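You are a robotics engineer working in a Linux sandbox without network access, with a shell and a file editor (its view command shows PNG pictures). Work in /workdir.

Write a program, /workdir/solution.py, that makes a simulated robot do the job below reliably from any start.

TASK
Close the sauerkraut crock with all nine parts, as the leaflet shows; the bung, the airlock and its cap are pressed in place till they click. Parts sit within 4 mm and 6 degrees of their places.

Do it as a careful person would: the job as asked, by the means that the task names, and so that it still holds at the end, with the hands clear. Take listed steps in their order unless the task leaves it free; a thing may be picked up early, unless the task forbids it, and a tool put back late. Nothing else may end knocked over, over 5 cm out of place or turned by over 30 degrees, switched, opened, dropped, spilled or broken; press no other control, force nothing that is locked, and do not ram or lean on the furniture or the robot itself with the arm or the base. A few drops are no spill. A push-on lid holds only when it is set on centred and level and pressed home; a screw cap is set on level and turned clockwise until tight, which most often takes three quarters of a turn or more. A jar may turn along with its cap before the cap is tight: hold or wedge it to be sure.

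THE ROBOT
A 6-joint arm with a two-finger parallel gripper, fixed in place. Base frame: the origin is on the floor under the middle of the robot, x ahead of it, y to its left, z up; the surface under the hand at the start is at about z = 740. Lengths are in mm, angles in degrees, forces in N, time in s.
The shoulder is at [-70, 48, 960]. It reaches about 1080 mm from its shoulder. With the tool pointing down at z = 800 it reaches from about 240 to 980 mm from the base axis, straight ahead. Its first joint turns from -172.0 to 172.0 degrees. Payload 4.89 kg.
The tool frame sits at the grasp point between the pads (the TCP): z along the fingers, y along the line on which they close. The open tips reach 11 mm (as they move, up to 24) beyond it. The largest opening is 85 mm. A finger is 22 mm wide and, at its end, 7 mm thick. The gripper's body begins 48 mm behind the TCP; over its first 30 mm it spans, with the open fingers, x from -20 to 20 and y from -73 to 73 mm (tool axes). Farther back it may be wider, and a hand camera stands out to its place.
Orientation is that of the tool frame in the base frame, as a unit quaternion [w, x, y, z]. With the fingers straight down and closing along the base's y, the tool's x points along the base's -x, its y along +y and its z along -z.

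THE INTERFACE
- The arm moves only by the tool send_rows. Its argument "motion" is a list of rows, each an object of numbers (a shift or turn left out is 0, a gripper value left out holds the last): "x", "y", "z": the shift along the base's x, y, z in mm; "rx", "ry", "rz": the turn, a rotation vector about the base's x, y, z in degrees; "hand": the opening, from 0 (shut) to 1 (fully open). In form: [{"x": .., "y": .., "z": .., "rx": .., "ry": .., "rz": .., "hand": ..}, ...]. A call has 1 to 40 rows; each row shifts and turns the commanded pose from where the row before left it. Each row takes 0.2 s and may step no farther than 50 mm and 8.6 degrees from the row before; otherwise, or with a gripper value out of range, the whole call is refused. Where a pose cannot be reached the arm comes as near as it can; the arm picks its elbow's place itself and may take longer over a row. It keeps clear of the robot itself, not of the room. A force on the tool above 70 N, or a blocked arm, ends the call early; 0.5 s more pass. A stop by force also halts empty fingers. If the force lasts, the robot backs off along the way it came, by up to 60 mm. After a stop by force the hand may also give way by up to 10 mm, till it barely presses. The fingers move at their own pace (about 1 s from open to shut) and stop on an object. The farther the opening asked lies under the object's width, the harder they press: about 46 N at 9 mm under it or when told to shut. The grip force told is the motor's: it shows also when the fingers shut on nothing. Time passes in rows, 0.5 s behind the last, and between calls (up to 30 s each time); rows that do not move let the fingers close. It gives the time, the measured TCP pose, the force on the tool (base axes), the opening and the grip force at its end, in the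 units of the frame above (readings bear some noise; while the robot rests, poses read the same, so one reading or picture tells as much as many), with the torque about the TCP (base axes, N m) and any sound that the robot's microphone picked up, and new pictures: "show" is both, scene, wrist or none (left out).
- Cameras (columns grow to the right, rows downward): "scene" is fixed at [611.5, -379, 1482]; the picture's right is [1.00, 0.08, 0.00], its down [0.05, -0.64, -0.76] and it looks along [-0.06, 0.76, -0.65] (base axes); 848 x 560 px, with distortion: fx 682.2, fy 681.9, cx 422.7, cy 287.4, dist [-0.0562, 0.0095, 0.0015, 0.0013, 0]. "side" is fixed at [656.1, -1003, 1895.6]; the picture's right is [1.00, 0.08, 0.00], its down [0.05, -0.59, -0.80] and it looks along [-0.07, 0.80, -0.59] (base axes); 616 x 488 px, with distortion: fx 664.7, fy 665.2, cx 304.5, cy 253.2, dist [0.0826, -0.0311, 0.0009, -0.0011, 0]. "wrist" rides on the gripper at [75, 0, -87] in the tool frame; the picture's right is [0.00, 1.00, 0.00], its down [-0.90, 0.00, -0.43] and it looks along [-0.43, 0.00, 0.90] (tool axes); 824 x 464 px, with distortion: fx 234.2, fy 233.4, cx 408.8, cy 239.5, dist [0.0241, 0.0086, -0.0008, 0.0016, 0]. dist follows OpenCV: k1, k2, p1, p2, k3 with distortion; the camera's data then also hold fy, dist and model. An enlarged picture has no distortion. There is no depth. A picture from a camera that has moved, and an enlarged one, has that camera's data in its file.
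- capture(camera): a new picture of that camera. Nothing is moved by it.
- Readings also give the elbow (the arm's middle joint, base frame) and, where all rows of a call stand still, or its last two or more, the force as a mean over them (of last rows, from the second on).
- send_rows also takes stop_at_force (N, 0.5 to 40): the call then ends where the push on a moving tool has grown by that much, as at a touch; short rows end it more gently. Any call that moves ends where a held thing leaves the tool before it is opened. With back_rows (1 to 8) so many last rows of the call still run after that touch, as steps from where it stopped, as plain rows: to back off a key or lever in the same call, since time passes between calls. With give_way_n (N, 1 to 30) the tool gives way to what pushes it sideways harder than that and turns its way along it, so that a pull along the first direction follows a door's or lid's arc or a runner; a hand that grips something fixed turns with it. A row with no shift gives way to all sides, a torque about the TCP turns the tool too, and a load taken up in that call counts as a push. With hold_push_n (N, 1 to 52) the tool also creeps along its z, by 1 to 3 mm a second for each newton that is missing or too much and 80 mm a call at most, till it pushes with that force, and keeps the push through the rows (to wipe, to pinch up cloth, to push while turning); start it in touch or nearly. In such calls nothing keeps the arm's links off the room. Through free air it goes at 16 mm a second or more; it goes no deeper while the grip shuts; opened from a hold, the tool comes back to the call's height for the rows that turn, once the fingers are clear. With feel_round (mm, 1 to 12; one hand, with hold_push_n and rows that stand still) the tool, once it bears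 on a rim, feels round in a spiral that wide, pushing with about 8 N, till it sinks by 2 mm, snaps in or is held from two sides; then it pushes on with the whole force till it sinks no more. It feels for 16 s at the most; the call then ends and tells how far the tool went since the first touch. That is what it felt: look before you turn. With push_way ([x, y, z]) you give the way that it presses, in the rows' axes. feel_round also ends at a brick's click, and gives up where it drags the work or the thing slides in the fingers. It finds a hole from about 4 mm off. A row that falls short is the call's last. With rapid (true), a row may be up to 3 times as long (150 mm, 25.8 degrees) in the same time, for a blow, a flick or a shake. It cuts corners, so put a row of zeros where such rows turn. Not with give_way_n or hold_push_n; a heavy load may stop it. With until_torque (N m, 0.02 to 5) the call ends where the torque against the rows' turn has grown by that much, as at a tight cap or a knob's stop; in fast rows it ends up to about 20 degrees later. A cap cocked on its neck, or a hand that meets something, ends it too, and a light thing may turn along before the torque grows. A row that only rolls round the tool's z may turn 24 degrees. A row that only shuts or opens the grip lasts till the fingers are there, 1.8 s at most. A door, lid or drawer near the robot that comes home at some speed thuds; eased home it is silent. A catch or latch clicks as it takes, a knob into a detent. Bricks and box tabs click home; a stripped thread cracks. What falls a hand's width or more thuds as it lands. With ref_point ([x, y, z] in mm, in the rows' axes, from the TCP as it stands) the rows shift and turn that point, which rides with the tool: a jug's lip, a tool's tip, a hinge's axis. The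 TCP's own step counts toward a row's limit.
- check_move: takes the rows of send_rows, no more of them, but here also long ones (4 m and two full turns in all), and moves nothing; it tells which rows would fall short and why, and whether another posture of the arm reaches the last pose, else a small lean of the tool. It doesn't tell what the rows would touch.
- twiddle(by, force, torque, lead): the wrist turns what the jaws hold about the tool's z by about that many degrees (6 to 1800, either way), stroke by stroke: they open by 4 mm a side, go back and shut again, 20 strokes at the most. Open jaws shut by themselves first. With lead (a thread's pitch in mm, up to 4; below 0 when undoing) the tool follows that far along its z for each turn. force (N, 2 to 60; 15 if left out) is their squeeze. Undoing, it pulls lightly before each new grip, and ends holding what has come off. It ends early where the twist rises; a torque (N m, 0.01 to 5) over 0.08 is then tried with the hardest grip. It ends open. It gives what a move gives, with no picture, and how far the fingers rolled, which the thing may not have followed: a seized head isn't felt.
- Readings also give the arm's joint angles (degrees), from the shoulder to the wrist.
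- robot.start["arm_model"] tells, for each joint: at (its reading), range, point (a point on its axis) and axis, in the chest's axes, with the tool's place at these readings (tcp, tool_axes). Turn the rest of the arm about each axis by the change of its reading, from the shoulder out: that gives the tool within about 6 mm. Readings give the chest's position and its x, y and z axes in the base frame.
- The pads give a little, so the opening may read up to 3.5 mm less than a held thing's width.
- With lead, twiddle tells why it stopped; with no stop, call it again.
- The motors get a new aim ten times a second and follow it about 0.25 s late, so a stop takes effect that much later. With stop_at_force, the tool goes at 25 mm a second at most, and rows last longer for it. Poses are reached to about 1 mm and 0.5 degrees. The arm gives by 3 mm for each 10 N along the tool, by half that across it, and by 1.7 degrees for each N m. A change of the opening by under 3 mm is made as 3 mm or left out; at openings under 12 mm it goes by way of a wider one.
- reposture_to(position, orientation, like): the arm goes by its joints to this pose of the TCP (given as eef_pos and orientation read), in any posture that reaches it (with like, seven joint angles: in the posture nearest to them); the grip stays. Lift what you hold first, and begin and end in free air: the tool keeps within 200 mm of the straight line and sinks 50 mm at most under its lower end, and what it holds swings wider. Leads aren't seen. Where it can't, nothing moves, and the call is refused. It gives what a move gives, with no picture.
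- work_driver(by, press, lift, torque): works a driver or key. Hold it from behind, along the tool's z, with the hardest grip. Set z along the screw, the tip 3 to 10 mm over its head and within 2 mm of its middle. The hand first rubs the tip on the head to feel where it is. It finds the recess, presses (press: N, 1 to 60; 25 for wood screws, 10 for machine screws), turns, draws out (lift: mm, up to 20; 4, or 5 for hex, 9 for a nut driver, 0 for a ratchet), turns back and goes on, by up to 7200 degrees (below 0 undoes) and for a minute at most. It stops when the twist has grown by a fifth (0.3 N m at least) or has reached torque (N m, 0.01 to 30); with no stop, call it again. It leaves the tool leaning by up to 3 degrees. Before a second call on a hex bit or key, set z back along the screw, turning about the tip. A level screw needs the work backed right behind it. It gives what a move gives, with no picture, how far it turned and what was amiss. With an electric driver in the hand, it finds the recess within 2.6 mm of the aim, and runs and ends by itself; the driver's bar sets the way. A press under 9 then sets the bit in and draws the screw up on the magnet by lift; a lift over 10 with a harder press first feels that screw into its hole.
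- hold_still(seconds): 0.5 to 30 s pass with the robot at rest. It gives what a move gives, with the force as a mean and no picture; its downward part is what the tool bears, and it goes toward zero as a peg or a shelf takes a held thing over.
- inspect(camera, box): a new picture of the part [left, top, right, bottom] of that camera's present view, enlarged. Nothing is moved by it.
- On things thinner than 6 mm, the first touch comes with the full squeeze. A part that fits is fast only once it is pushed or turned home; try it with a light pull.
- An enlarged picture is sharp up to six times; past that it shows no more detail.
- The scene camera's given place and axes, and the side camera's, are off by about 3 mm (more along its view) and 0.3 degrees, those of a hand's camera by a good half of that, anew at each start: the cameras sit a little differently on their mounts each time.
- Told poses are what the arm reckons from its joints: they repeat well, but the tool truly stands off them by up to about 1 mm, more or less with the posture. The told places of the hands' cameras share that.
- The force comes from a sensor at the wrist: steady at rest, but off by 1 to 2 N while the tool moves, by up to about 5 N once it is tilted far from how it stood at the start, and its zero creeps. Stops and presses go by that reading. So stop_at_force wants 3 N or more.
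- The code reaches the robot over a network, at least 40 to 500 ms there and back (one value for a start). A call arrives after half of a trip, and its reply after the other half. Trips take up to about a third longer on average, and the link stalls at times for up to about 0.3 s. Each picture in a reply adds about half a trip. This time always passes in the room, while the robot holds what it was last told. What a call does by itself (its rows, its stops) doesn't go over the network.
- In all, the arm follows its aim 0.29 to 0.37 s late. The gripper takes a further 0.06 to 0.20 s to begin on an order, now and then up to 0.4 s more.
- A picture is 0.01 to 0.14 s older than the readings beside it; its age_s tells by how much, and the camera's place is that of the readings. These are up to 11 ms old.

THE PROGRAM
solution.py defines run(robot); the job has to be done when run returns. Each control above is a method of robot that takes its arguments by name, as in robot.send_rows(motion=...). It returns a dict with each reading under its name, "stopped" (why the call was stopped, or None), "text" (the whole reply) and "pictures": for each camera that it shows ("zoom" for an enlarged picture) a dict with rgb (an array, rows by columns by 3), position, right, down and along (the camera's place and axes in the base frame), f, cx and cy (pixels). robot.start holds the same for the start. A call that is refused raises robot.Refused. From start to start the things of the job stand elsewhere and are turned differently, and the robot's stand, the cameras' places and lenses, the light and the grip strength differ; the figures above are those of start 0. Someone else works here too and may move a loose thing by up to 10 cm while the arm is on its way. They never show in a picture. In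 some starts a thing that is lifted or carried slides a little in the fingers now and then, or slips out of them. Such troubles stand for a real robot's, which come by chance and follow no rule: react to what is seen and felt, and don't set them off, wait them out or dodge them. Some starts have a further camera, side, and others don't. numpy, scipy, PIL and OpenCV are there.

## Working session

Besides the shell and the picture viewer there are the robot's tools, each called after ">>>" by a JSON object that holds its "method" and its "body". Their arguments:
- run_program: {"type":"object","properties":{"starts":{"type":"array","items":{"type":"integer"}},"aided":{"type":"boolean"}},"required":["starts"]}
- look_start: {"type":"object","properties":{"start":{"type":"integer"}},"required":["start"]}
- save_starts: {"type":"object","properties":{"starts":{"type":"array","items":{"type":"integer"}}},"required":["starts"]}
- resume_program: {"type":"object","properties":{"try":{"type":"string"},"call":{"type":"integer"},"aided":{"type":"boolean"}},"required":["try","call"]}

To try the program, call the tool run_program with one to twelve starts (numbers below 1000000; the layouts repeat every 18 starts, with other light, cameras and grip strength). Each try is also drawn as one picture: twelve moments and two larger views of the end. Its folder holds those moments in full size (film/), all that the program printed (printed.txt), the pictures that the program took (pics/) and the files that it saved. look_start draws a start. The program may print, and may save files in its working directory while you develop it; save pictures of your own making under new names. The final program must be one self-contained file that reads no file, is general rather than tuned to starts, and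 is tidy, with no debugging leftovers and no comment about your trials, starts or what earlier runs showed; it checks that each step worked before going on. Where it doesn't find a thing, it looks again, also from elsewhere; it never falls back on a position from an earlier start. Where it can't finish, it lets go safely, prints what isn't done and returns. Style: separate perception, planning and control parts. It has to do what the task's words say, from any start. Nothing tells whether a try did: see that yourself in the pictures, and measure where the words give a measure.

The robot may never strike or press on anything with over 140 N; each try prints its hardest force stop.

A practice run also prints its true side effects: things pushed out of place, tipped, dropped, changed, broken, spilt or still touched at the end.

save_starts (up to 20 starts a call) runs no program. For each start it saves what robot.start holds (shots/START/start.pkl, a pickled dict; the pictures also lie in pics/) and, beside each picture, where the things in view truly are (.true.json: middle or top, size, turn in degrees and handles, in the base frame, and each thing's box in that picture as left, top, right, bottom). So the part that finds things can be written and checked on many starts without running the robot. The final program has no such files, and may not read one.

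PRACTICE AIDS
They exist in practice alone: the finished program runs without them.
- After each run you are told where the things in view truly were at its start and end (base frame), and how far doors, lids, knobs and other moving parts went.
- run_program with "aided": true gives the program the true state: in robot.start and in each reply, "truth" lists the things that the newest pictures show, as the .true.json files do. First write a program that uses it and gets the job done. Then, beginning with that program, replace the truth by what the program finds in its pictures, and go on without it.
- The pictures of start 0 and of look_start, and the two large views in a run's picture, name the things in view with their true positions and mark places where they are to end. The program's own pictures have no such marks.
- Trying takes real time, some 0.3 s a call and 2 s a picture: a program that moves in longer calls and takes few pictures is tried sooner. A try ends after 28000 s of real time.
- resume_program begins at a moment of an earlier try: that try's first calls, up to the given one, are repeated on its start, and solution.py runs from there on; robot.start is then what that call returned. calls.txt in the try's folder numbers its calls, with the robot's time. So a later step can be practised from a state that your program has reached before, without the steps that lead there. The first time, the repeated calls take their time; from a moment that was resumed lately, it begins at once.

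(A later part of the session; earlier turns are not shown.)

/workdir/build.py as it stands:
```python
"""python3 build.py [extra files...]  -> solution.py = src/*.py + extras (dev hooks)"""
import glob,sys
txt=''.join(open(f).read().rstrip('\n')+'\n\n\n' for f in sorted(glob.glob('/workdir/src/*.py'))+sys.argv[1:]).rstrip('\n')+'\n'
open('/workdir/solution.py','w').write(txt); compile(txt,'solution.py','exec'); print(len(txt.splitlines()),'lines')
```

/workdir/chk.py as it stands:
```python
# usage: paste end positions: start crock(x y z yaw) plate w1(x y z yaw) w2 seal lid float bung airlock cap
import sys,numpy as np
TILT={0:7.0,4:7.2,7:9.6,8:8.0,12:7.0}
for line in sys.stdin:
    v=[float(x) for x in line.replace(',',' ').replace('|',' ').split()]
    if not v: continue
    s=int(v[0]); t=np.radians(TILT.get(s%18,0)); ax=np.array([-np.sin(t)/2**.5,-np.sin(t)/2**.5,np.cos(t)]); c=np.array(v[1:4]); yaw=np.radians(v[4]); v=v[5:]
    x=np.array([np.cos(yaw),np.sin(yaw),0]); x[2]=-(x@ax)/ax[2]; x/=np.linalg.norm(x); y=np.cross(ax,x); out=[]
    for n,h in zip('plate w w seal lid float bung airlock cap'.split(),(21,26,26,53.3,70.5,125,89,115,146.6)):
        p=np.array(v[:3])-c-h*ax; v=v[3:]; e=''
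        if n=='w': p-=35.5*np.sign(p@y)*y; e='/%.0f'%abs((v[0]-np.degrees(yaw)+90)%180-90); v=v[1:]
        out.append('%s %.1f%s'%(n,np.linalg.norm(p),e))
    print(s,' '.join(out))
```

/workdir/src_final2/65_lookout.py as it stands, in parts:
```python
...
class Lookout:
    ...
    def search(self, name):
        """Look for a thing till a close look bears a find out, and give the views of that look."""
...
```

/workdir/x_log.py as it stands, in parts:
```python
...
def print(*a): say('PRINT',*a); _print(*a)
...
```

```bash
cd /workdir; cat runs/058_start23/printed.txt; grep -n "INJECT\|TROUBLE\|find weight\|recognise weight" runs/058_start23/log.txt | cut -c1-190 | head -50; sed -n 1,332p src/40_find.py
```

```text
plate: stopped in row 5: the held thing left the tool; the commanded pose is now the measured one
weight 1: stopped in row 5: the held thing left the tool; the commanded pose is now the measured one
weight 1: stopped in row 5: the held thing left the tool; the commanded pose is now the measured one
weight 1: it isn't in sight
weight 1: it isn't in sight
weight 1: it isn't in sight
weight 1: the fingers didn't close on it as they should
weight 1: it isn't in sight
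weight 1: it isn't in sight
weight 1: the fingers met something
Stopping: gave up on the weight 1.
Not done: weight 1, weight 2, seal, lid, bung, airlock, float, cap.
34:  fit15 find weight v 12 0.72 [0.81, 0.83, 0.75, 0.55, 0.6] mid [383.9 618.7 766.7] tilt 1.6 yaw -45.0 
36:  fit16 find weight v 12 0.75 [0.79, 0.73, 0.74, 0.7] mid [402.2 863.3 768.3] tilt 0.5 yaw -45.2 
71:TROUBLE in take stopped in row 5: the held thing left the tool; the commanded pose is now the measured one
126:  fit34 recognise weight v [31, 32] 0.51 [0.5, 0.52] mid [384.2 616.7 768.1] tilt 0.5 yaw -44.9 
140:TROUBLE in take stopped in row 5: the held thing left the tool; the commanded pose is now the measured one
150:  fit36 find weight v [35, 36] 0.70 [0.74, 0.65] mid [381.7 619.7 759.8] tilt 4.3 yaw -44.3 
153:  fit37 recognise weight v [37, 38] 0.63 [0.63, 0.63] mid [383.9 617.1 768.3] tilt 0.3 yaw -44.8 
173:INJECT weight 1 4 10
174:TROUBLE in line_up let go
182:  fit40 find weight v [41, 42] 0.43 [0.53, 0.22] mid [494.  642.2 780.4] tilt 43.4 yaw 148.3 
185:  fit41 recognise weight v [43, 44] 0.43 [0.53, 0.22] mid [494.9 640.6 780. ] tilt 43.3 yaw 149.5 
187:  fit43 recognise weight v [43, 44] 0.59 [0.63, 0.46] mid [489.4 631.1 768.4] tilt 136.7 yaw -30.5 
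201:  fit44 recognise weight v [45, 46] 0.60 [0.63, 0.56] mid [453.6 634.8 769.2] tilt 136.3 yaw -26.5 
233:  fit47 recognise weight v [51, 52] 0.64 [0.73, 0.47] mid [454.2 634.7 769.9] tilt 136.2 yaw -26.3 
254:TROUBLE in take stopped in row 5: the held thing left the tool; the commanded pose is now the measured one
264:  fit50 find weight v [57, 58] 0.56 [0.59, 0.49] mid [454.  632.8 755.5] tilt 32.5 yaw 153.4 
267:  fit51 recognise weight v [59, 60] 0.54 [0.66, 0.35] mid [459.6 644.  780.8] tilt 47.4 yaw 153.3 
269:  fit53 recognise weight v [59, 60] 0.78 [0.77, 0.78] mid [453.9 633.7 769.3] tilt 136.4 yaw -26.5 
283:  fit54 recognise weight v [61, 62] 0.58 [0.61, 0.55] mid [468.3 684.6 781.7] tilt 43.6 yaw 147.0 
285:  fit56 recognise weight v [61, 62] 0.76 [0.75, 0.77] mid [462.2 675.4 770.1] tilt 136.4 yaw -33.0 
299:  fit57 recognise weight v [63, 64] 0.33 [0.31, 0.36] mid [495.1 721.6 777.5] tilt 43.9 yaw 157.2 
301:  fit59 recognise weight v [63, 64] 0.39 [0.04, 0.74] mid [495.4 728.7 771.7] tilt 136.0 yaw -146.7 
302:TROUBLE in study it isn't where it was
324:TROUBLE in search it isn't in sight
346:  fit75 find weight v 12 0.47 [0.36, 0.39, 0.7, 0.59] mid [506.  745.6 764.2] tilt 22.1 yaw -27.0 
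349:  fit76 recognise weight v [93, 94] 0.39 [0.4, 0.38] mid [514.9 748.8 766. ] tilt 33.3 yaw 135.2 
351:  fit78 recognise weight v [93, 94] 0.44 [0.47, 0.42] mid [527.7 753.4 746.8] tilt 145.2 yaw -45.0 
365:  fit79 recognise weight v [95, 96] 0.41 [0.39, 0.42] mid [563.8 710.1 762.4] tilt 144.0 yaw -44.9 
366:TROUBLE in study it isn't where it was
386:TROUBLE in search it isn't in sight
409:TROUBLE in search it isn't in sight
431:  fit101 find weight v 12 0.52 [0.53, 0.62, 0.57, 0.47, 0.35] mid [513.3 713.8 776.6] tilt 42.6 yaw -23.8 
434:  fit102 recognise weight v [139, 140] 0.23 [0.11, 0.34] mid [514.3 706.5 783.7] tilt 32.8 yaw -24.7 
436:TROUBLE in study it isn't where it was
438:  fit104 find weight v 12 0.52 [0.53, 0.62, 0.57, 0.47, 0.35] mid [513.3 713.8 776.6] tilt 42.6 yaw -23.8 
441:  fit105 recognise weight v [141, 142] 0.33 [0.11, 0.53] mid [518.4 707.6 783.4] tilt 45.2 yaw 32.0 
443:  fit107 recognise weight v [141, 142] 0.37 [0.08, 0.67] mid [505.9 709.2 771.3] tilt 135.1 yaw -146.0 
457:TROUBLE in take the fingers didn't close on it as they should
481:  fit116 find weight v 12 0.39 [0.32, 0.44, 0.42, 0.38] mid [506.8 734.  776.3] tilt 42.1 yaw -13.5 
484:  fit117 recognise weight v [159, 160] 0.30 [0.14, 0.46] mid [502.1 738.4 769. ] tilt 65.9 yaw -13.4 
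486:TROUBLE in study it isn't where it was
489:TROUBLE in search it isn't in sight
511:  fit126 find weight v 12 0.41 [0.46, 0.49, 0.35, 0.35] mid [530.1 744.5 766.8] tilt 14.7 yaw 133.2 
514:  fit127 recognise weight v [175, 176] 0.39 [0.46, 0.31] mid [519.  749.3 759.8] tilt 43.2 yaw -14.2 
516:  fit129 recognise weight v [175, 176] 0.48 [0.54, 0.41] mid [518.8 762.9 744.2] tilt 157.3 yaw -45.1 
522:  fit130 recognise weight v [177, 178] 0.66 [0.7, 0.63] mid [402.5 860.5 769. ] tilt 0.3 yaw -44.8 
545:  fit132 recognise weight v [181, 182] 0.44 [0.37, 0.52] mid [510.3 756.9 751.9] tilt 50.6 yaw -17.6 
547:TROUBLE in study it isn't where it was
566:  fit141 find weight v 12 0.36 [0.33, 0.28, 0.62] mid [506.  730.  785.8] tilt 62.9 yaw -32.2 
569:  fit142 recognise weight v [197, 198] 0.27 [0.15, 0.38] mid [520.5 718.3 787.4] tilt 54.5 yaw 157.3 
# ======================================================================================
# Perception: finding things by their colours
# ======================================================================================

@dataclass
class Look:
    """How a thing looks from above: its colour, and the ring or disc that has it at a height over the ground."""
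    hue: tuple
    saturation: tuple
    value: tuple
    radii: tuple = (0, 0)
    height: float = 0.0
    heart: tuple = None     # the middle of that patch in the thing's frame, where it isn't the thing's middle
    shear: float = 0.0      # degrees of hue that count for each unit of saturation over that of wood


# The least score of a fit that is believed, of one that needs no second look, and of one that ends a search
SURE, FAIR, CERTAIN = 0.36, 0.45, 0.7
ANY_HUE = (-100, 400)
MAT_COLOUR = np.array([0.77, 1.0, 0.79])
LOOKS = {
    "crock": Look((8, 26), (0.28, 2), (0.2, 0.95), (65, 79), 100),
    "covered crock": Look((8, 26), (0.4, 2), (0.15, 0.88), (0, 76), 120),
    "lid": Look((8, 26), (0.4, 2), (0.15, 0.88), (0, 76), 16),
    "plate": Look(ANY_HUE, (-1, 0.22), (0.55, 2), (0, 60), 6),
    "seal": Look((8, 27), (0.5, 2), (0.45, 2), (66, 73), 8),
    "weight": Look((190, 245), (0.1, 2), (0.12, 2), (0, 42), 16, (0, 35.5, 9)),
    "holder": Look((38, 65), (0.12, 0.6), (0.7, 2), (6, 16), 12),
    "cap": Look((-15, 13), (0.25, 2), (0.3, 2), (0, 21), 8),
    "bung": Look(ANY_HUE, (-1, 0.3), (-1, 0.5), (0, 15), 14),
    "airlock": Look(ANY_HUE, (-1, 0.19), (0.45, 2), (0, 19), 20, (0, 0, 44)),
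    "float": Look((41, 72), (0.25, 2), (0.3, 2), (0, 11), 16, shear=35),
    "cloth": Look((41, 72), (0.25, 2), (0.1, 2), shear=35),
    "glare": Look(ANY_HUE, (-1, 0.2), (0.93, 2)),
    "mat": Look((75, 175), (0.12, 2), (0.12, 2)),
    "paper": Look(ANY_HUE, (-1, 0.26), (0.3, 2)),
}
# The tilts at which things lie
RESTS = {"cap": (0, 22, 180), "bung": (0, 75, 180), "airlock": (0, 90), "float": (0, 90, 180)}
RESTS_AFTER_FALL = {"plate": (20, 40), "weight": (24, 45), "seal": (20, 40), "lid": (20, 40), "bung": (25,),
                    "airlock": (180,), "cap": (90, 158)}


def likeness(view, kind):
    """For each pixel, from 0 to 1, how well it has that kind's colour."""
    look = LOOKS[kind]
    hue, saturation, value = view.hsv
    result = 1.0
    for channel, (low, high), soft in zip((hue + look.shear * (saturation - 0.4), saturation, value),
                                          (look.hue, look.saturation, look.value), (4, 0.08, 0.1)):
        result = result * np.clip(np.minimum(channel - low, high - channel) / soft + 0.5, 0, 1)
    return result


def white_balance(views, mat):
    """The gains for red, green and blue that give the mat its true colour in the views of one camera."""
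    points = mat.points[mat.normals[:, 2] > 0.9]
    colours = []
    for view in views:
        columns, rows = view.project(points[view.shows(points)])[0].astype(int).T
        colours.append(view.rgb[rows, columns] + 1.0)
    colours = np.vstack(colours)
    colours = colours[(colours.argmax(axis=1) == 1) & (colours[:, 1] > 50) & (colours[:, 1] < 245)]
    return np.float32(MAT_COLOUR / np.median(colours / colours[:, 1:2], axis=0) if len(colours) > 50 else np.ones(3))


def colour_share(views, body, kind, others):
    """How much of what the views show of a body has that kind's colour."""
    found = []
    for view in views:
        facing = np.sum(body.normals * unit(view.pose.p - body.points), axis=1) > 0.3
        points = (body.points + 0.3 * body.normals)[facing]
        columns, rows = view.project(points[view.shows(points, [body, *others])])[0].astype(int).T
        found.append(likeness(view, kind)[rows, columns])
    return float(np.concatenate(found).sum() / max(sum(map(len, found)), 5))


class Chart:
    """A grid of points in space, onto which pictures are laid."""

    def __init__(self, pose, low, high, step):
        self.pose, self.low, self.step = pose, np.array(low, float), step
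        xs, ys = (np.arange(a, b + step / 2, step) for a, b in zip(low, high))
        self.points = pose.apply(np.stack([*np.meshgrid(xs, ys), np.zeros((len(ys), len(xs)))], axis=-1))

    def drape(self, bodies):
        """Lift the points of a level chart onto the tops of the bodies."""
        for body in bodies:
            cells = np.round((self.pose.local(body.points)[:, 1::-1] - self.low[::-1]) / self.step).astype(int)
            inside = np.all((cells >= 0) & (cells < self.points.shape[:2]), axis=1)
            tops = np.zeros(self.points.shape[:2], np.float32)
            np.maximum.at(tops, tuple(cells[inside].T), body.points[inside, 2])
            self.points[..., 2] = np.maximum(self.points[..., 2], ndimage.grey_closing(tops, int(15 / self.step)))
        return self

    def sample(self, view, values):
        pixels = view.project(self.points)[0].astype(np.float32)
        return cv2.remap(values.astype(np.float32), pixels[..., 0], pixels[..., 1], cv2.INTER_LINEAR)

    def seen(self, view, others):
        """1 where the view shows the chart's points, else 0."""
        some = self.points[2::4, 2::4]
        mask = view.shows(some.reshape(-1, 3), others).reshape(some.shape[:2]).astype(np.float32)
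        return cv2.resize(mask, self.points.shape[1::-1], interpolation=cv2.INTER_NEAREST)

    def ring(self, inner, outer):
        reach = np.arange(-int(outer / self.step), int(outer / self.step) + 1) * self.step
        radius = np.hypot(*np.meshgrid(reach, reach))
        kernel = ((radius >= inner) & (radius <= outer)).astype(np.float32)
        return kernel / kernel.sum()


def work_area(mat, step):
    return Chart(mat.pose, (-720, -450), (720, 330), step)


def find_mat(view):
    """The work board, with its y pointing away from the robot, or None."""
    green = likeness(view, "mat")
    best_share, best_pose = 0.4, None
    for yaw in np.arange(0, 360, 2.0):
        chart = Chart(Pose(turn(Z, yaw), (0, 0, TABLE_HEIGHT + MAT_HEIGHT)), (-900, 250), (900, 1200), 8)
        share = cv2.blur(chart.sample(view, green), (int(MAT_LENGTH / 8), int(MAT_WIDTH / 8)),
                         borderType=cv2.BORDER_CONSTANT)
        peak = np.unravel_index(share.argmax(), share.shape)
        if share[peak] > best_share:
            best_share, best_pose = share[peak], Pose(chart.pose.R, chart.points[peak] - MAT_HEIGHT * Z)
    if best_pose is None:
        return None
    return fit_body([view], Body(SHAPES["mat"], best_pose), (15, 15, 0), 0, 2, ((30, 6, 30), (10, 2.5, 20))).body


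def find_leaflet(views, mat):
    """The leaflet, which leans back from the mat's far edge, or None."""
    chart = Chart(mat.pose @ Pose(turn(X, 90 - LEAFLET_LEAN), (0, MAT_WIDTH / 2 + 10, 0)), (-700, 10), (700, 280), 5)
    seen = [chart.seen(view, ()) for view in views]
    paper = sum(chart.sample(view, likeness(view, "paper")) * mask for view, mask in zip(views, seen))
    share = np.sum(paper / np.maximum(sum(seen), 1), axis=0) / np.maximum(np.sum(sum(seen) > 0, axis=0), 10)
    share = ndimage.uniform_filter1d(share, int(LEAFLET_WIDTH / chart.step), mode="constant")
    if share.max() < 0.25:
        return None
    sheet = Body(SHAPES["sheet"], chart.pose @ Pose(p=(-700 + chart.step * share.argmax(), 0, 0)))
    sheet = fit_body(views, sheet, (20, 3, 3), (1.5, 0), 0, ((45, 5, 60), (10, 2.5, 20))).body
    return Body(SHAPES["leaflet"], Pose(mat.pose.R, sheet.pose.p))


def find_cloth(views, world):
    """Cloth that has the float's colour, or None."""
    chart = work_area(world.fixed["mat"], 3)
    chart.points[..., 2] += 15
    seen = [chart.seen(view, world.hiders("cloth")) for view in views]
    share = sum(chart.sample(view, likeness(view, "cloth")) * mask for view, mask in zip(views, seen))
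    footprint = cv2.GaussianBlur(share / np.maximum(sum(seen), 1), (0, 0), 2) > 0.4
    footprint = ndimage.binary_opening(ndimage.binary_fill_holes(footprint), chart.ring(0, 21) > 0)
    if not footprint.any():
        return None
    return Body(Shape([Heap(footprint, chart.low, chart.step, 80)], round_about_z=False), chart.pose)


def spots(views, kind, world, others, grounds):
    """Points on the ground where that kind of thing seems to be, the likeliest first."""
    name = "covered crock" if kind == "crock" and "lid" in world.seated else kind
    look = LOOKS[name]
    chart = work_area(world.fixed["mat"], 3).drape(grounds)
    chart.points[..., 2] += look.height
    inner, outer = look.radii
    own = chart.ring(inner, outer)
    around = chart.ring(outer + 9, outer + 24) if inner < 20 else chart.ring(0, inner - 25)
    colour, cover = 0.0, 0.0
    for view in views:
        seen = chart.seen(view, others)
        if look.hue != ANY_HUE:
            seen = seen * (1 - chart.sample(view, likeness(view, "glare")))
        colour, cover = colour + chart.sample(view, likeness(view, name)) * seen, cover + seen
    response = ((cv2.filter2D(colour, -1, own) - 1.2 * cv2.filter2D(colour, -1, around))
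                / (cv2.filter2D(cover, -1, own) + 0.4 * len(views) ** 0.5))
    found, least = [], 0.04
    while len(found) < 10 and response.max() > least:
        point = chart.points[np.unravel_index(response.argmax(), response.shape)]
        if inner > 20 or all(other.distance(point[None])[0] > min(outer / 2, 8) or other in grounds
                             for other in others):
            found.append(point - look.height * Z)
            least = max(least, 0.2 * response.max())
        response[np.linalg.norm(chart.points - point, axis=2) < 1.5 * SHAPES[kind].radius] = 0
    return found


def attitudes(kind, has_fallen):
    """The ways in which that kind of thing may come to rest."""
    tilts = RESTS.get(kind, (0,)) + (RESTS_AFTER_FALL.get(kind, ()) if has_fallen else ())
    found = []
    for tilt in tilts:
        ways = (0,) if tilt % 180 == 0 else range(0, 360, 24 if 60 < tilt < 120 else 60)
        yaws = range(0, 360, 30 if tilt else 20) if kind == "weight" else (0,)
        found += [turn(heading(way), tilt) @ turn(Z, yaw) for way in ways for yaw in yaws]
    return found


def heart(kind):
    return np.array(LOOKS[kind].heart or SHAPES[kind].middle, float)


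def grounded(body, height):
    return body.at(body.pose.shifted((height - body.points[:, 2].min()) * Z))


def guesses_at(point, kind, world, is_ground=False):
    """How a thing may lie whose heart is at a point, or over a point of the ground."""
    shape = SHAPES[kind] if kind != "crock" else world.shell("bowl").shape if world.seated else SHAPES["bowl"]
    guesses = [Body(shape, Pose(axes, point - axes @ heart(kind)))
               for axes in attitudes(kind, world.may_have_fallen(kind))]
    return [grounded(body, point[2]) for body in guesses] if is_ground else guesses


def guesses_by_crock(views, kind, world, others):
    """How a part may lean against the crock; those poses in which the views show its colour best."""
    crock, guesses = world.loose["crock"], []
    if kind == "plate":     # it may also lie across the rim
        guesses += [Body(SHAPES[kind], crock.pose @ Pose(p=aside * heading(way) + crock.shape.height * Z))
                    for way in range(0, 360, 20) for aside in (25, 50, 75)]
    for way, tilt in itertools.product(range(0, 360, 12), range(35, 80, 10)):
        body = Body(SHAPES[kind], Pose(turn(heading(way + 90), tilt), crock.middle + 190 * heading(way)))
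        body = grounded(body, world.ground(crock.middle + 150 * heading(way)))
        for _ in range(3):
            body = body.at(body.pose.shifted(-heading(way) * crock.distance(body.points[::3], 200).min()))
        guesses.append(body)
    return sorted(guesses, key=lambda guess: -colour_share(views, guess, kind, others))[:12]


def end_for_end(body, kind):
    return body.at(body.pose @ Pose(turn(Y, 180), 2 * heart(kind)[2] * Z))


def right_way_round(views, fit, kind, stages, others, margin=0.0):
    """A fit, or that of the same thing end for end if the pictures bear that out better."""
    if kind not in ("airlock", "float", "cap"):
        return fit
    reverse = fit_body(views, end_for_end(fit.body, kind), 2, 3, 0, stages, others)
    return reverse if reverse.evidence > fit.evidence + margin and reverse.score > SURE else fit


def distinct(fits):
    """The fits, the best first, without those that only repeat a better one."""
    found = []
    for fit in sorted(fits, key=lambda fit: -fit.score):
        if all(length(fit.body.middle - other.body.middle) > 3
               or angle_between(fit.body.pose.axis, other.body.pose.axis) > 7 for other in found):
            found.append(fit)
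    return found


def recognise(views, kind, guesses, others, stages):
    """The best fit that comes of the guesses. The first guess is always followed up."""
    spin = 10 if kind == "weight" else 0
    reach = float(np.clip(guesses[0].shape.radius / 3.5, 9, 20))
    tries = [fit_body(views, body, reach / 2, 8, spin, ((reach, reach / 6, 24), (reach / 2, reach / 9, 8)), others)
             for body in guesses]
    best = max((fit_body(views, fit.body, 3, 5, spin / 2, stages, others)
                for fit in tries[:1] + distinct(tries[1:])[:5]), key=lambda fit: fit.score)
    if kind == "crock":
        handles = max((fit_body(views, Body(SHAPES["handles"], best.body.pose @ Pose(turn(Z, yaw))), 0.5, 0.2, 5,
                                COARSE, [best.body, *others]) for yaw in range(0, 180, 10)), key=lambda fit: fit.score)
        yaw = bearing(best.body.pose.R.T @ handles.body.pose.R[:, 0])
        best.body = Body(SHAPES["crock"], best.body.pose @ Pose(turn(Z, yaw)))
    return right_way_round(views, best, kind, stages, others)


def right_side_up(views, fit, guesses, others, stages):
    """The fit of a weight, or one upside down if the views show no handle on top of it."""
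    slab, handle = (Body(Shape([solid], round_about_z=False), fit.body.pose) for solid in fit.body.shape.solids)
    if fit.body.tilt > 90 or fit_body(views, handle, 0.3, 0.3, 0.3, FINE[:1], [slab, *others]).score > SURE:
        return fit
    guesses = [end_for_end(body, "weight") for body in (fit.body, *guesses)]
    inverted = recognise(views, "weight", guesses, others, stages)
    return inverted if inverted.score > 0.9 * fit.score else fit


def is_credible(fit, views, kind, others):
    """Whether a fit is good, or fair and of the right colour, and doesn't lie where something else does."""
    inner = fit.body.points - 3 * fit.body.normals
    if fit.score < SURE or any(np.mean(other.distance(inner, 0) < -1) > 0.3 for other in others):
        return False
    return fit.score > 0.56 or colour_share(views, fit.body, kind, others) > (0.05 if kind == "crock" else 0.15)


def exposure(fit, others):
    """The largest share of a fitted body that one of its views shows."""
    return max([view.shows(fit.body.points[::3], others).mean() for view in fit.scores], default=0.0)


def find(views, kind, world, others, perches):
    """The best fit of that kind of thing on the table, the mat or one of the `perches`, or None."""

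    def hovering(body, point):
        lowest = body.points[:, 2].min()
        return lowest - np.clip(lowest, TABLE_HEIGHT - 4, max(point[2], TABLE_HEIGHT + MAT_HEIGHT) + 8)

    def merit(fit, point):
        doubts = sum(length(fit.body.middle - place) < 20 for other, place in world.mirages if other == kind)
        trust = ((1 if len(fit.scores) > 1 else 0.7) * min(1, 0.2 + 1.2 * exposure(fit, others))
                 * min(1, 0.7 + 2 * colour_share(views, fit.body, kind, others)))
        return fit.score * trust - abs(hovering(fit.body, point)) / 40 - 0.2 * doubts

    def places():
        mat = world.fixed["mat"]
        yield from spots(views, kind, world, others, [mat])
        if perches:
            yield from (point for point in spots(views, kind, world, others, [mat, *perches])
                        if point[2] > mat.middle[2] + 25)

    def candidates():
        for point in places():
            fit = recognise(views, kind, guesses_at(point, kind, world, is_ground=True), others, ROUGH)
            yield fit, point
            if fit.score > SURE and hovering(fit.body, point):
                # Seen well from one side only: slide it along that line of sight onto the ground.
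                sight = fit.body.middle - max(fit.scores, key=fit.scores.get).pose.p
                rise = world.ground(fit.body.middle) - fit.body.points[:, 2].min()
                slid = fit.body.pose.apply(heart(kind)) + sight * rise / sight[2]
                yield recognise(views, kind, guesses_at(slid, kind, world), others, ROUGH), point
        if kind in ("plate", "seal", "lid") and world.may_have_fallen(kind):
            crock, guesses = world.loose["crock"], guesses_by_crock(views, kind, world, others)
            yield recognise(views, kind, guesses, others, ROUGH), crock.pose.apply(crock.shape.height * Z)

    best, best_merit = None, 0.0
    for fit, point in candidates():
        if fit.score > best_merit and merit(fit, point) > best_merit and is_credible(fit, views, kind, others):
            best, best_merit = fit, merit(fit, point)
            if best_merit > CERTAIN:
                break
    return best
```

View /workdir/runs/058_start23/film.png

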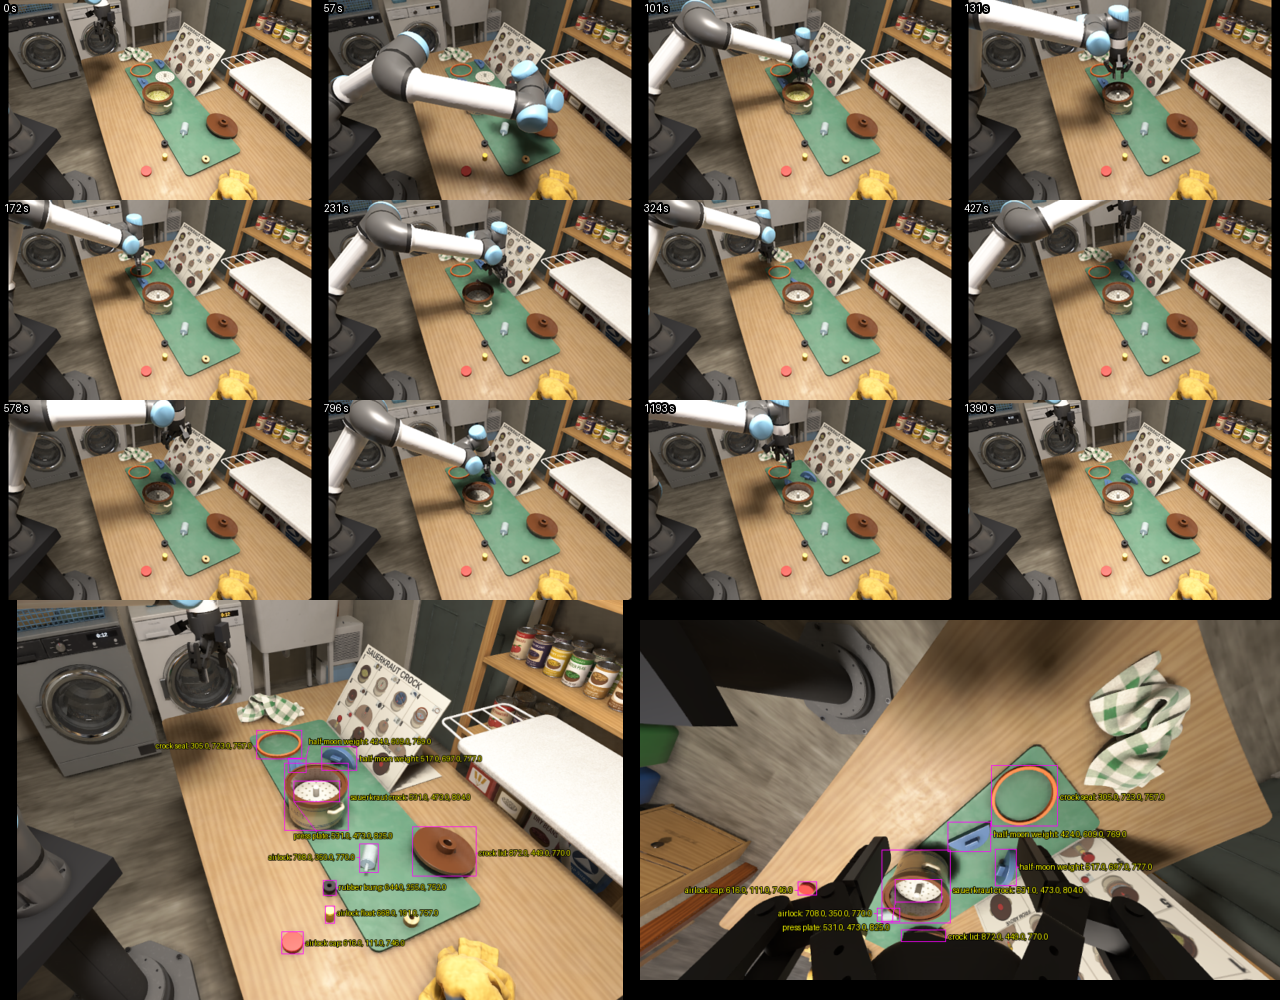

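```bash
cd /workdir && export OMP_NUM_THREADS=1 && cat > t35.py <<'E'
import glob,re,collections,numpy as np
C=collections.Counter(); n=0; rows=[]
for f in sorted(glob.glob('runs/*/log.txt')):
    t=open(f).read()
    if 'INJECT' in t or 'install plate' not in t: continue
    n+=1; ctx=''; z0=None
    for l in t.splitlines():
        if not l.startswith(' ') and l.strip() and l.split()[0] in('put','press_home','take','set_down','shove','study','line_up'): ctx=l.split('[')[0].strip()
        m=re.search(r'rows (\d+) \[(.*?)\].*-> \[(.*?)\] F',l)
        if m:
            p=np.array(m[3].split(),float)
            if 'hand' in l and ctx.startswith('take'): z0=p
            if 'held thing left' in l: rows.append((f.split('/')[1],ctx,'up %.0f aside %.0f'%(p[2]-z0[2],np.linalg.norm((p-z0)[:2])))); C[ctx.split()[0]]+=1
print(n,'runs',C)
for r in rows: print(*r)
E
python3 t35.py
```

```text
114 runs Counter({'take': 23, 'press_home': 17, 'line_up': 10})
013_start0 press_home airlock up 187 aside 187
015_start18 take weight 2 up 61 aside 2
015_start20 line_up bung up 120 aside 234
015_start23 take weight 2 up 20 aside 0
015_start23 take weight 2 up 60 aside 1
015_start23 take weight 2 up 18 aside 0
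015_start26 line_up weight 2 up 136 aside 47
017_start49 line_up bung up 166 aside 303
017_start53 take lid up 60 aside 0
017_start53 press_home airlock up 211 aside 385
018_start40 take lid up 19 aside 1
018_start41 take lid up 18 aside 3
018_start41 take float up 60 aside 1
018_start41 line_up cap up 205 aside 150
022_start54 press_home airlock up 187 aside 188
022_start55 take lid up 18 aside 0
022_start55 press_home airlock up 192 aside 337
022_start57 line_up lid up 137 aside 205
022_start70 line_up seal up 111 aside 90
025_start63 take lid up 61 aside 1
025_start63 line_up cap up 232 aside 99
027_start72 take weight 1 up 22 aside 1
027_start72 line_up weight 1 up 135 aside 45
027_start72 take weight 1 up 19 aside 1
027_start73 press_home bung up 140 aside 444
027_start79 press_home airlock up 191 aside 240
028_start75 take lid up 61 aside 2
028_start97 press_home airlock up 192 aside 243
030_start108 take plate up 60 aside 1
030_start133 press_home airlock up 191 aside 239
030_start78 take seal up 59 aside 0
030_start78 take seal up 60 aside 0
031_start82 line_up float up 237 aside 178
031_start83 take weight 2 up 17 aside 4
031_start83 take weight 2 up 0 aside 0
031_start85 press_home airlock up 206 aside 426
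031_start87 line_up float up 216 aside 137
031_start91 take lid up 18 aside 0
031_start91 take lid up 23 aside 0
033_start100 press_home airlock up 201 aside 211
033_start93 take plate up 60 aside 0
033_start93 press_home airlock up 203 aside 474
033_start95 press_home airlock up 195 aside 204
033_start96 take weight 1 up 18 aside 2
041_start104 press_home airlock up 203 aside 279
041_start110 press_home airlock up 196 aside 266
041_start113 take lid up 59 aside 11
062_start128 press_home airlock up 198 aside 265
062_start152 press_home airlock up 192 aside 450
062_start156 press_home airlock up 187 aside 298
```

```bash
cd /workdir && python3 build.py && md5sum solution.py && wc -l solution.py && awk 'length>120{print FILENAME": "FNR}' solution.py; python3 -m pyflakes solution.py 2>&1 | head; python3 - <<'E'
import ast,re
src=open('/workdir/solution.py').read(); t=ast.parse(src)
names=[n.name for n in ast.walk(t) if isinstance(n,(ast.FunctionDef,ast.ClassDef))]+[x.id for n in t.body if isinstance(n,ast.Assign) for y in n.targets for x in ast.walk(y) if isinstance(x,ast.Name)]
print('used once:',[n for n in names if len(re.findall(r'\b'+n+r'\b',src))<2])
print([l for l in src.splitlines() if re.search(r'\bopen\(|pickle|truth|imwrite|sleep',l)])
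E
sed -n 1,20p solution.py; grep -n "#" solution.py | grep -v "====" | sed 's/.*# //' | tr '\n' '|'
```

```text
2409 lines
869dcbc50d6ab2122f137d3bfe6f819e  solution.py
2409 solution.py
python3.13: No module named pyflakes
used once: ['__matmul__']
[]
"""Close the sauerkraut crock: press plate, two weights, seal, lid, bung, airlock, float, cap.

Parts of this file: geometry and shapes, perception, planning, control, and the job itself.
Lengths are in mm, angles in degrees, forces in N.
"""
import contextlib
import functools
import itertools
import math
from dataclasses import dataclass, field

import cv2
import numpy as np
from scipy import ndimage
from scipy.spatial.transform import Rotation


# ======================================================================================
# Geometry
# ======================================================================================
Geometry|keeps the axes square|Shapes of the things|The robot's own shape and reach|joint angles that the robot wouldn't go to|What is known about the table|how far it goes down from where it first may touch|on a slope it, or what it bears, creeps down by this much times the slope's sine|the parts that have been lifted, and so may have fallen anywhere|(name, width, cost) of the grips out of which a part has slipped|(kind, place) where a close look didn't find what was expected|the tool poses on the way to which the fingers met something|the name of the part in the hand|once it is down in the airlock, its walls keep it within the limits|Perception: pictures, and fitting shapes to their edges|by how much all that it shows may be shifted|a shift d of a point moves it by d @ across (mm) across its edge|the picture's edges, in mm across|0 to 1|edge points that are found, less those that are missed|by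 view|by view: how far off the body appears in it|Perception: finding things by their colours|the middle of that patch in the thing's frame, where it isn't the thing's middle|degrees of hue that count for each unit of saturation over that of wood|The least score of a fit that is believed, of one that needs no second look, and of one that ends a search|The tilts at which things lie|it may also lie across the rim|Seen well from one side only: slide it along that line of sight onto the ground.|Perception: taking pictures|Planning|the last stretch of a path is never lower than its goal|heights that the finger tips may reach down to, the best first|for a part that lies on its head; heights then count from there|of the tool, in the part's frame|how much of the wanted room may be missing|The bung jumps home by some millimetres, and the arm with it. The pads' edges cushion that better than their ends.|from the station back to free air|an upper arm that leans back comes near the robot's body|Control|mm for each newton, a little less than the arm truly gives|for a steady reading of the force|where to back off to from a tight place|Skills: looking from the right places|along and across the mat, so that each round sees from elsewhere|(name, the camera's place)|it may have been taken for a piece of the cloth|Pictures tell little about a small tilt: take the part as lying flat where that fits as well.|Skills: taking, putting and pressing|over this force the bung is pushed slowly, so that it snaps home more softly|How hard a part is pushed while it is held, and till how far short of home. The bung must get past a springy lip.|rise on a slant where something overhangs it|the jolt of the click has made the arm back off, lid and all|The job|for each part|
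```

```bash
cd /workdir && cp solution.py final_869d.py
```

```text
(no output)
```

>>> {"method": "run_program", "body": {"starts": [162,166,169,170,174,136,137,139]}}

```text
start 162: the program ran to its end; ended at 624 s after 338 calls; force stops 1, the hardest at 70 N; side effects: none; picture: runs/066_start162/film.png
truly, at the start (base frame, mm): sauerkraut crock middle [521.0, 354.0, 800.0], turned -143.0 degrees; press plate middle [515.0, 699.0, 770.0], turned -45.0 degrees; half-moon weight middle [603.0, 550.0, 769.0], turned -11.0 degrees; half-moon weight middle [392.0, 814.0, 769.0], turned 80.0 degrees; crock seal middle [348.0, 595.0, 757.0], turned -172.0 degrees; crock lid middle [948.0, 344.0, 770.0], turned -25.0 degrees; airlock float middle [658.0, 289.0, 769.0], turned -153.0 degrees; rubber bung middle [852.0, 128.0, 752.0], turned -116.0 degrees; airlock middle [702.0, 332.0, 770.0], turned 140.0 degrees; airlock cap middle [740.0, 153.0, 752.0], turned -73.0 degrees
truly, at the end (base frame, mm): sauerkraut crock middle [520.0, 354.0, 800.0], turned -143.0 degrees; press plate middle [518.0, 352.0, 821.0], turned -65.0 degrees; half-moon weight middle [538.0, 322.0, 825.0], turned -143.0 degrees; half-moon weight middle [497.0, 380.0, 827.0], turned 37.0 degrees; crock seal middle [515.0, 350.0, 854.0], turned -178.0 degrees; crock lid middle [513.0, 348.0, 870.0], turned -147.0 degrees; airlock float middle [506.0, 343.0, 924.0], turned 132.0 degrees; rubber bung middle [512.0, 347.0, 889.0], turned -22.0 degrees; airlock middle [509.0, 345.0, 915.0], turned 66.0 degrees; airlock cap middle [507.0, 342.0, 946.0], turned -10.0 degrees
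The crock is closed.

start 166: the program ran to its end; ended at 961 s after 414 calls; force stops 0; side effects: none; picture: runs/066_start166/film.png
truly, at the start (base frame, mm): sauerkraut crock middle [459.0, 271.0, 800.0], turned 58.0 degrees; press plate middle [556.0, 476.0, 770.0], turned 68.0 degrees; half-moon weight middle [375.0, 450.0, 769.0], turned 131.0 degrees; half-moon weight middle [401.0, 720.0, 769.0], turned -45.0 degrees; crock seal middle [307.0, 605.0, 757.0], turned -45.0 degrees; crock lid middle [761.0, 342.0, 770.0], turned 167.0 degrees; airlock float middle [672.0, 214.0, 769.0], turned -109.0 degrees; rubber bung middle [706.0, 33.0, 752.0], turned 41.0 degrees; airlock middle [688.0, 102.0, 770.0], turned -88.0 degrees; airlock cap middle [791.0, 44.0, 758.0], turned 73.0 degrees; green work board middle [580.0, 396.0, 754.0], turned -45.0 degrees
truly, at the end (base frame, mm): sauerkraut crock middle [459.0, 271.0, 800.0], turned 58.0 degrees; press plate middle [456.0, 269.0, 821.0], turned 78.0 degrees; half-moon weight middle [426.0, 286.0, 825.0], turned 58.0 degrees; half-moon weight middle [486.0, 249.0, 827.0], turned -121.0 degrees; crock seal middle [454.0, 266.0, 853.0], turned -89.0 degrees; crock lid middle [453.0, 265.0, 870.0], turned -171.0 degrees; airlock float middle [449.0, 259.0, 924.0], turned -162.0 degrees; rubber bung middle [451.0, 263.0, 889.0], turned 39.0 degrees; airlock middle [449.0, 261.0, 914.0], turned -108.0 degrees; airlock cap middle [447.0, 258.0, 946.0], turned 122.0 degrees; green work board middle [580.0, 396.0, 754.0], turned -45.0 degrees
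weight 1: it doesn't go in
seal: stopped in row 7: the held thing left the tool; the commanded pose is now the measured one
bung: the fingers met something
airlock: it isn't where it was; looking again
float: stopped in row 3: the held thing left the tool; the commanded pose is now the measured one
The crock is closed.

start 169: the program ran to its end; ended at 667 s after 362 calls; force stops 0; side effects: none; picture: runs/066_start169/film.png
truly, at the start (base frame, mm): sauerkraut crock middle [446.0, 391.0, 803.0], turned 131.0 degrees; press plate middle [539.0, 567.0, 770.0], turned 69.0 degrees; half-moon weight middle [346.0, 581.0, 769.0], turned 46.0 degrees; half-moon weight middle [331.0, 861.0, 769.0], turned -45.0 degrees; crock seal middle [237.0, 746.0, 757.0], turned -45.0 degrees; crock lid middle [802.0, 421.0, 770.0], turned -70.0 degrees; airlock float middle [605.0, 200.0, 757.0], turned -175.0 degrees; rubber bung middle [631.0, 261.0, 764.0], turned 116.0 degrees; airlock middle [657.0, 355.0, 770.0], turned 150.0 degrees; airlock cap middle [492.0, 221.0, 746.0], turned -55.0 degrees
truly, at the end (base frame, mm): sauerkraut crock middle [445.0, 390.0, 803.0], turned 131.0 degrees; press plate middle [440.0, 387.0, 823.0], turned 80.0 degrees; half-moon weight middle [415.0, 363.0, 823.0], turned 131.0 degrees; half-moon weight middle [467.0, 409.0, 834.0], turned -49.0 degrees; crock seal middle [438.0, 383.0, 856.0], turned -78.0 degrees; crock lid middle [435.0, 382.0, 872.0], turned 23.0 degrees; airlock float middle [428.0, 375.0, 926.0], turned 152.0 degrees; rubber bung middle [433.0, 380.0, 891.0], turned 142.0 degrees; airlock middle [430.0, 377.0, 916.0], turned -24.0 degrees; airlock cap middle [426.0, 373.0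, 948.0], turned -12.0 degrees
bung: the fingers didn't close on it as they should
The crock is closed.

start 170: the program ran to its end; ended at 724 s after 358 calls; force stops 0; side effects: none; picture: runs/066_start170/film.png
truly, at the start (base frame, mm): sauerkraut crock middle [505.0, 315.0, 802.0], turned 35.0 degrees; press plate middle [515.0, 628.0, 770.0], turned -45.0 degrees; half-moon weight middle [357.0, 419.0, 762.0], turned 28.0 degrees; half-moon weight middle [437.0, 755.0, 769.0], turned -45.0 degrees; crock seal middle [343.0, 640.0, 757.0], turned -45.0 degrees; crock lid middle [846.0, 357.0, 770.0], turned -16.0 degrees; airlock float middle [898.0, 101.0, 757.0], turned -44.0 degrees; rubber bung middle [681.0, 223.0, 764.0], turned -18.0 degrees; airlock middle [867.0, 58.0, 758.0], turned -33.0 degrees; airlock cap middle [643.0, 78.0, 746.0], turned -170.0 degrees
truly, at the end (base frame, mm): sauerkraut crock middle [504.0, 315.0, 801.0], turned 35.0 degrees; press plate middle [500.0, 311.0, 822.0], turned -53.0 degrees; half-moon weight middle [478.0, 340.0, 828.0], turned 35.0 degrees; half-moon weight middle [519.0, 282.0, 826.0], turned -145.0 degrees; crock seal middle [499.0, 309.0, 854.0], turned -123.0 degrees; crock lid middle [499.0, 308.0, 871.0], turned -57.0 degrees; airlock float middle [492.0, 300.0, 925.0], turned -4.0 degrees; rubber bung middle [497.0, 306.0, 890.0], turned -20.0 degrees; airlock middle [494.0, 304.0, 916.0], turned 77.0 degrees; airlock cap middle [491.0, 301.0, 947.0], turned -133.0 degrees
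weight 1: it doesn't go in
The crock is closed.

start 174: the program ran to its end; ended at 679 s after 349 calls; force stops 0; side effects: none; picture: runs/066_start174/film.png
truly, at the start (base frame, mm): sauerkraut crock middle [585.0, 292.0, 801.0], turned 116.0 degrees; press plate middle [550.0, 663.0, 770.0], turned -45.0 degrees; half-moon weight middle [463.0, 425.0, 765.0], turned -153.0 degrees; half-moon weight middle [472.0, 791.0, 769.0], turned -45.0 degrees; crock seal middle [301.0, 613.0, 757.0], turned 142.0 degrees; crock lid middle [853.0, 393.0, 770.0], turned -133.0 degrees; airlock float middle [903.0, 95.0, 750.0], turned -134.0 degrees; rubber bung middle [742.0, 122.0, 752.0], turned -132.0 degrees; airlock middle [868.0, 196.0, 770.0], turned -34.0 degrees; airlock cap middle [812.0, 94.0, 754.0], turned -78.0 degrees
truly, at the end (base frame, mm): sauerkraut crock middle [584.0, 292.0, 801.0], turned 116.0 degrees; press plate middle [580.0, 290.0, 821.0], turned -71.0 degrees; half-moon weight middle [613.0, 304.0, 830.0], turned -64.0 degrees; half-moon weight middle [549.0, 272.0, 822.0], turned 117.0 degrees; crock seal middle [579.0, 287.0, 854.0], turned 100.0 degrees; crock lid middle [579.0, 287.0, 871.0], turned -21.0 degrees; airlock float middle [573.0, 280.0, 925.0], turned -168.0 degrees; rubber bung middle [577.0, 285.0, 889.0], turned -117.0 degrees; airlock middle [575.0, 283.0, 915.0], turned 5.0 degrees; airlock cap middle [572.0, 280.0, 947.0], turned 32.0 degrees
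The crock is closed.

start 136: the program ran to its end; ended at 642 s after 360 calls; force stops 0; side effects: none; picture: runs/066_start136/film.png
truly, at the start (base frame, mm): sauerkraut crock middle [573.0, 499.0, 804.0], turned 65.0 degrees; press plate middle [515.0, 769.0, 770.0], turned -45.0 degrees; half-moon weight middle [419.0, 653.0, 769.0], turned -45.0 degrees; half-moon weight middle [437.0, 897.0, 769.0], turned -45.0 degrees; crock seal middle [343.0, 781.0, 757.0], turned -45.0 degrees; crock lid middle [896.0, 516.0, 768.0], turned -82.0 degrees; airlock float middle [728.0, 222.0, 757.0], turned -114.0 degrees; rubber bung middle [819.0, 242.0, 764.0], turned -145.0 degrees; airlock middle [640.0, 317.0, 758.0], turned -147.0 degrees; airlock cap middle [785.0, 300.0, 758.0], turned 61.0 degrees
truly, at the end (base frame, mm): sauerkraut crock middle [573.0, 499.0, 804.0], turned 65.0 degrees; press plate middle [573.0, 499.0, 825.0], turned -50.0 degrees; half-moon weight middle [542.0, 514.0, 830.0], turned 65.0 degrees; half-moon weight middle [605.0, 485.0, 830.0], turned -115.0 degrees; crock seal middle [572.0, 500.0, 857.0], turned -45.0 degrees; crock lid middle [574.0, 500.0, 874.0], turned 38.0 degrees; airlock float middle [573.0, 500.0, 929.0], turned -129.0 degrees; rubber bung middle [574.0, 500.0, 893.0], turned -89.0 degrees; airlock middle [574.0, 500.0, 919.0], turned -30.0 degrees; airlock cap middle [574.0, 500.0, 951.0], turned 74.0 degrees
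The crock is closed.

start 137: the program ran to its end; ended at 876 s after 385 calls; force stops 0; side effects: none; picture: runs/066_start137/film.png
truly, at the start (base frame, mm): sauerkraut crock middle [410.0, 387.0, 804.0], turned -52.0 degrees; press plate middle [373.0, 699.0, 770.0], turned -45.0 degrees; half-moon weight middle [235.0, 511.0, 765.0], turned 76.0 degrees; half-moon weight middle [296.0, 826.0, 769.0], turned -45.0 degrees; crock seal middle [155.0, 665.0, 757.0], turned -33.0 degrees; crock lid middle [729.0, 475.0, 768.0], turned 110.0 degrees; airlock float middle [502.0, 214.0, 757.0], turned -174.0 degrees; rubber bung middle [588.0, 332.0, 764.0], turned -83.0 degrees; airlock middle [707.0, 231.0, 772.0], turned 131.0 degrees; airlock cap middle [680.0, 127.0, 758.0], turned 128.0 degrees
truly, at the end (base frame, mm): sauerkraut crock middle [410.0, 387.0, 804.0], turned -52.0 degrees; press plate middle [411.0, 387.0, 825.0], turned -88.0 degrees; half-moon weight middle [384.0, 366.0, 830.0], turned 127.0 degrees; half-moon weight middle [439.0, 408.0, 830.0], turned -53.0 degrees; crock seal middle [410.0, 387.0, 857.0], turned -113.0 degrees; crock lid middle [411.0, 388.0, 874.0], turned 123.0 degrees; airlock float middle [411.0, 387.0, 929.0], turned -118.0 degrees; rubber bung middle [411.0, 388.0, 893.0], turned -80.0 degrees; airlock middle [411.0, 388.0, 919.0], turned 82.0 degrees; airlock cap middle [411.0, 388.0, 951.0], turned 105.0 degrees
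weight 1: stopped in row 4: the held thing left the tool; the commanded pose is now the measured one
weight 2: stopped in row 18: the held thing left the tool; the commanded pose is now the measured one
weight 1: it isn't where it was; looking again
seal: stopped in row 4: the held thing left the tool; the commanded pose is now the measured one
cap: it isn't where it was; looking again
cap: stopped in row 4: the held thing left the tool; the commanded pose is now the measured one
The crock is closed.

start 139: the program ran to its end; ended at 655 s after 341 calls; force stops 0; side effects: none; picture: runs/066_start139/film.png
truly, at the start (base frame, mm): sauerkraut crock middle [523.0, 453.0, 804.0], turned -45.0 degrees; press plate middle [444.0, 628.0, 770.0], turned -45.0 degrees; half-moon weight middle [439.0, 271.0, 757.0], turned 23.0 degrees; half-moon weight middle [366.0, 755.0, 769.0], turned -45.0 degrees; crock seal middle [272.0, 640.0, 757.0], turned -45.0 degrees; crock lid middle [826.0, 367.0, 768.0], turned 81.0 degrees; airlock float middle [679.0, 204.0, 769.0], turned 131.0 degrees; rubber bung middle [763.0, 76.0, 764.0], turned -137.0 degrees; airlock middle [647.0, 66.0, 758.0], turned 107.0 degrees; airlock cap middle [573.0, 197.0, 756.0], turned 101.0 degrees; crock leaflet middle [579.0, 735.0, 873.0], turned -45.0 degrees; checked towel middle [144.0, 810.0, 764.0], its own corners [[11.0, 798.0, 745.0], [122.0, 796.0, 741.0], [222.0, 899.0, 741.0], [245.0, 757.0, 742.0]], 16% lying open; green work board middle [544.0, 431.0, 754.0], turned -45.0 degrees
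truly, at the end (base frame, mm): sauerkraut crock middle [523.0, 453.0, 804.0], turned -45.0 degrees; press plate middle [524.0, 453.0, 825.0], turned -78.0 degrees; half-moon weight middle [549.0, 478.0, 830.0], turned -45.0 degrees; half-moon weight middle [498.0, 427.0, 830.0], turned 135.0 degrees; crock seal middle [523.0, 453.0, 857.0], turned -65.0 degrees; crock lid middle [524.0, 453.0, 874.0], turned -11.0 degrees; airlock float middle [523.0, 453.0, 929.0], turned 169.0 degrees; rubber bung middle [524.0, 453.0, 893.0], turned -106.0 degrees; airlock middle [524.0, 453.0, 919.0], turned 67.0 degrees; airlock cap middle [524.0, 453.0, 951.0], turned 140.0 degrees; crock leaflet middle [579.0, 735.0, 873.0], turned -45.0 degrees; checked towel middle [144.0, 810.0, 764.0], its own corners [[11.0, 798.0, 745.0], [122.0, 796.0, 741.0], [222.0, 899.0, 741.0], [245.0, 757.0, 742.0]], 16% lying open; green work board middle [544.0, 431.0, 754.0], turned -45.0 degrees
The crock is closed.
```

```bash
cd /workdir && md5sum solution.py final_869d.py runs/066_start162/solution.py && ls runs | tail -3 && python3 chk.py <<'E'
162, 520 354 800 -143 | 518 352 821 | 538 322 825 -143 | 497 380 827 37 | 515 350 854 | 513 348 870 | 506 343 924 | 512 347 889 | 509 345 915 | 507 342 946
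166, 459 271 800 58 | 456 269 821 | 426 286 825 58 | 486 249 827 -121 | 454 266 853 | 453 265 870 | 449 259 924 | 451 263 889 | 449 261 914 | 447 258 946
169, 445 390 803 131 | 440 387 823 | 415 363 823 131 | 467 409 834 -49 | 438 383 856 | 435 382 872 | 428 375 926 | 433 380 891 | 430 377 916 | 426 373 948
170, 504 315 801 35 | 500 311 822 | 478 340 828 35 | 519 282 826 -145 | 499 309 854 | 499 308 871 | 492 300 925 | 497 306 890 | 494 304 916 | 491 301 947
174, 584 292 801 116 | 580 290 821 | 613 304 830 -64 | 549 272 822 117 | 579 287 854 | 579 287 871 | 573 280 925 | 577 285 889 | 575 283 915 | 572 280 947
136, 573 499 804 65 | 573 499 825 | 542 514 830 65 | 605 485 830 -115 | 572 500 857 | 574 500 874 | 573 500 929 | 574 500 893 | 574 500 919 | 574 500 951
137, 410 387 804 -52 | 411 387 825 | 384 366 830 127 | 439 408 830 -53 | 410 387 857 | 411 388 874 | 411 387 929 | 411 388 893 | 411 388 919 | 411 388 951
139, 523 453 804 -45 | 524 453 825 | 549 478 830 -45 | 498 427 830 135 | 523 453 857 | 524 453 874 | 523 453 929 | 524 453 893 | 524 453 919 | 524 453 951
E
```

```text
869dcbc50d6ab2122f137d3bfe6f819e  solution.py
869dcbc50d6ab2122f137d3bfe6f819e  final_869d.py
869dcbc50d6ab2122f137d3bfe6f819e  runs/066_start162/solution.py
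066_start169
066_start170
066_start174
162 plate 0.3 w 1.9/0 w 0.9/0 seal 1.3 lid 0.9 float 3.2 bung 1.0 airlock 1.7 cap 0.9
166 plate 1.2 w 1.7/0 w 1.1/1 seal 0.4 lid 0.4 float 1.4 bung 0.7 airlock 0.3 cap 1.1
169 plate 2.7 w 1.2/0 w 1.7/0 seal 1.1 lid 1.8 float 2.3 bung 1.6 airlock 1.6 cap 1.8
170 plate 2.7 w 3.3/0 w 3.2/0 seal 0.8 lid 1.9 float 2.7 bung 2.0 airlock 1.8 cap 1.7
174 plate 2.4 w 1.5/0 w 2.7/1 seal 0.6 lid 1.5 float 1.3 bung 1.0 airlock 1.3 cap 1.0
136 plate 0.0 w 1.2/0 w 1.0/0 seal 1.4 lid 1.5 float 1.0 bung 1.4 airlock 1.4 cap 1.5
137 plate 1.0 w 2.2/1 w 1.3/1 seal 0.3 lid 1.5 float 1.0 bung 1.4 airlock 1.4 cap 1.5
139 plate 1.0 w 0.9/0 w 0.9/0 seal 0.3 lid 1.1 float 0.0 bung 1.0 airlock 1.0 cap 1.1
```

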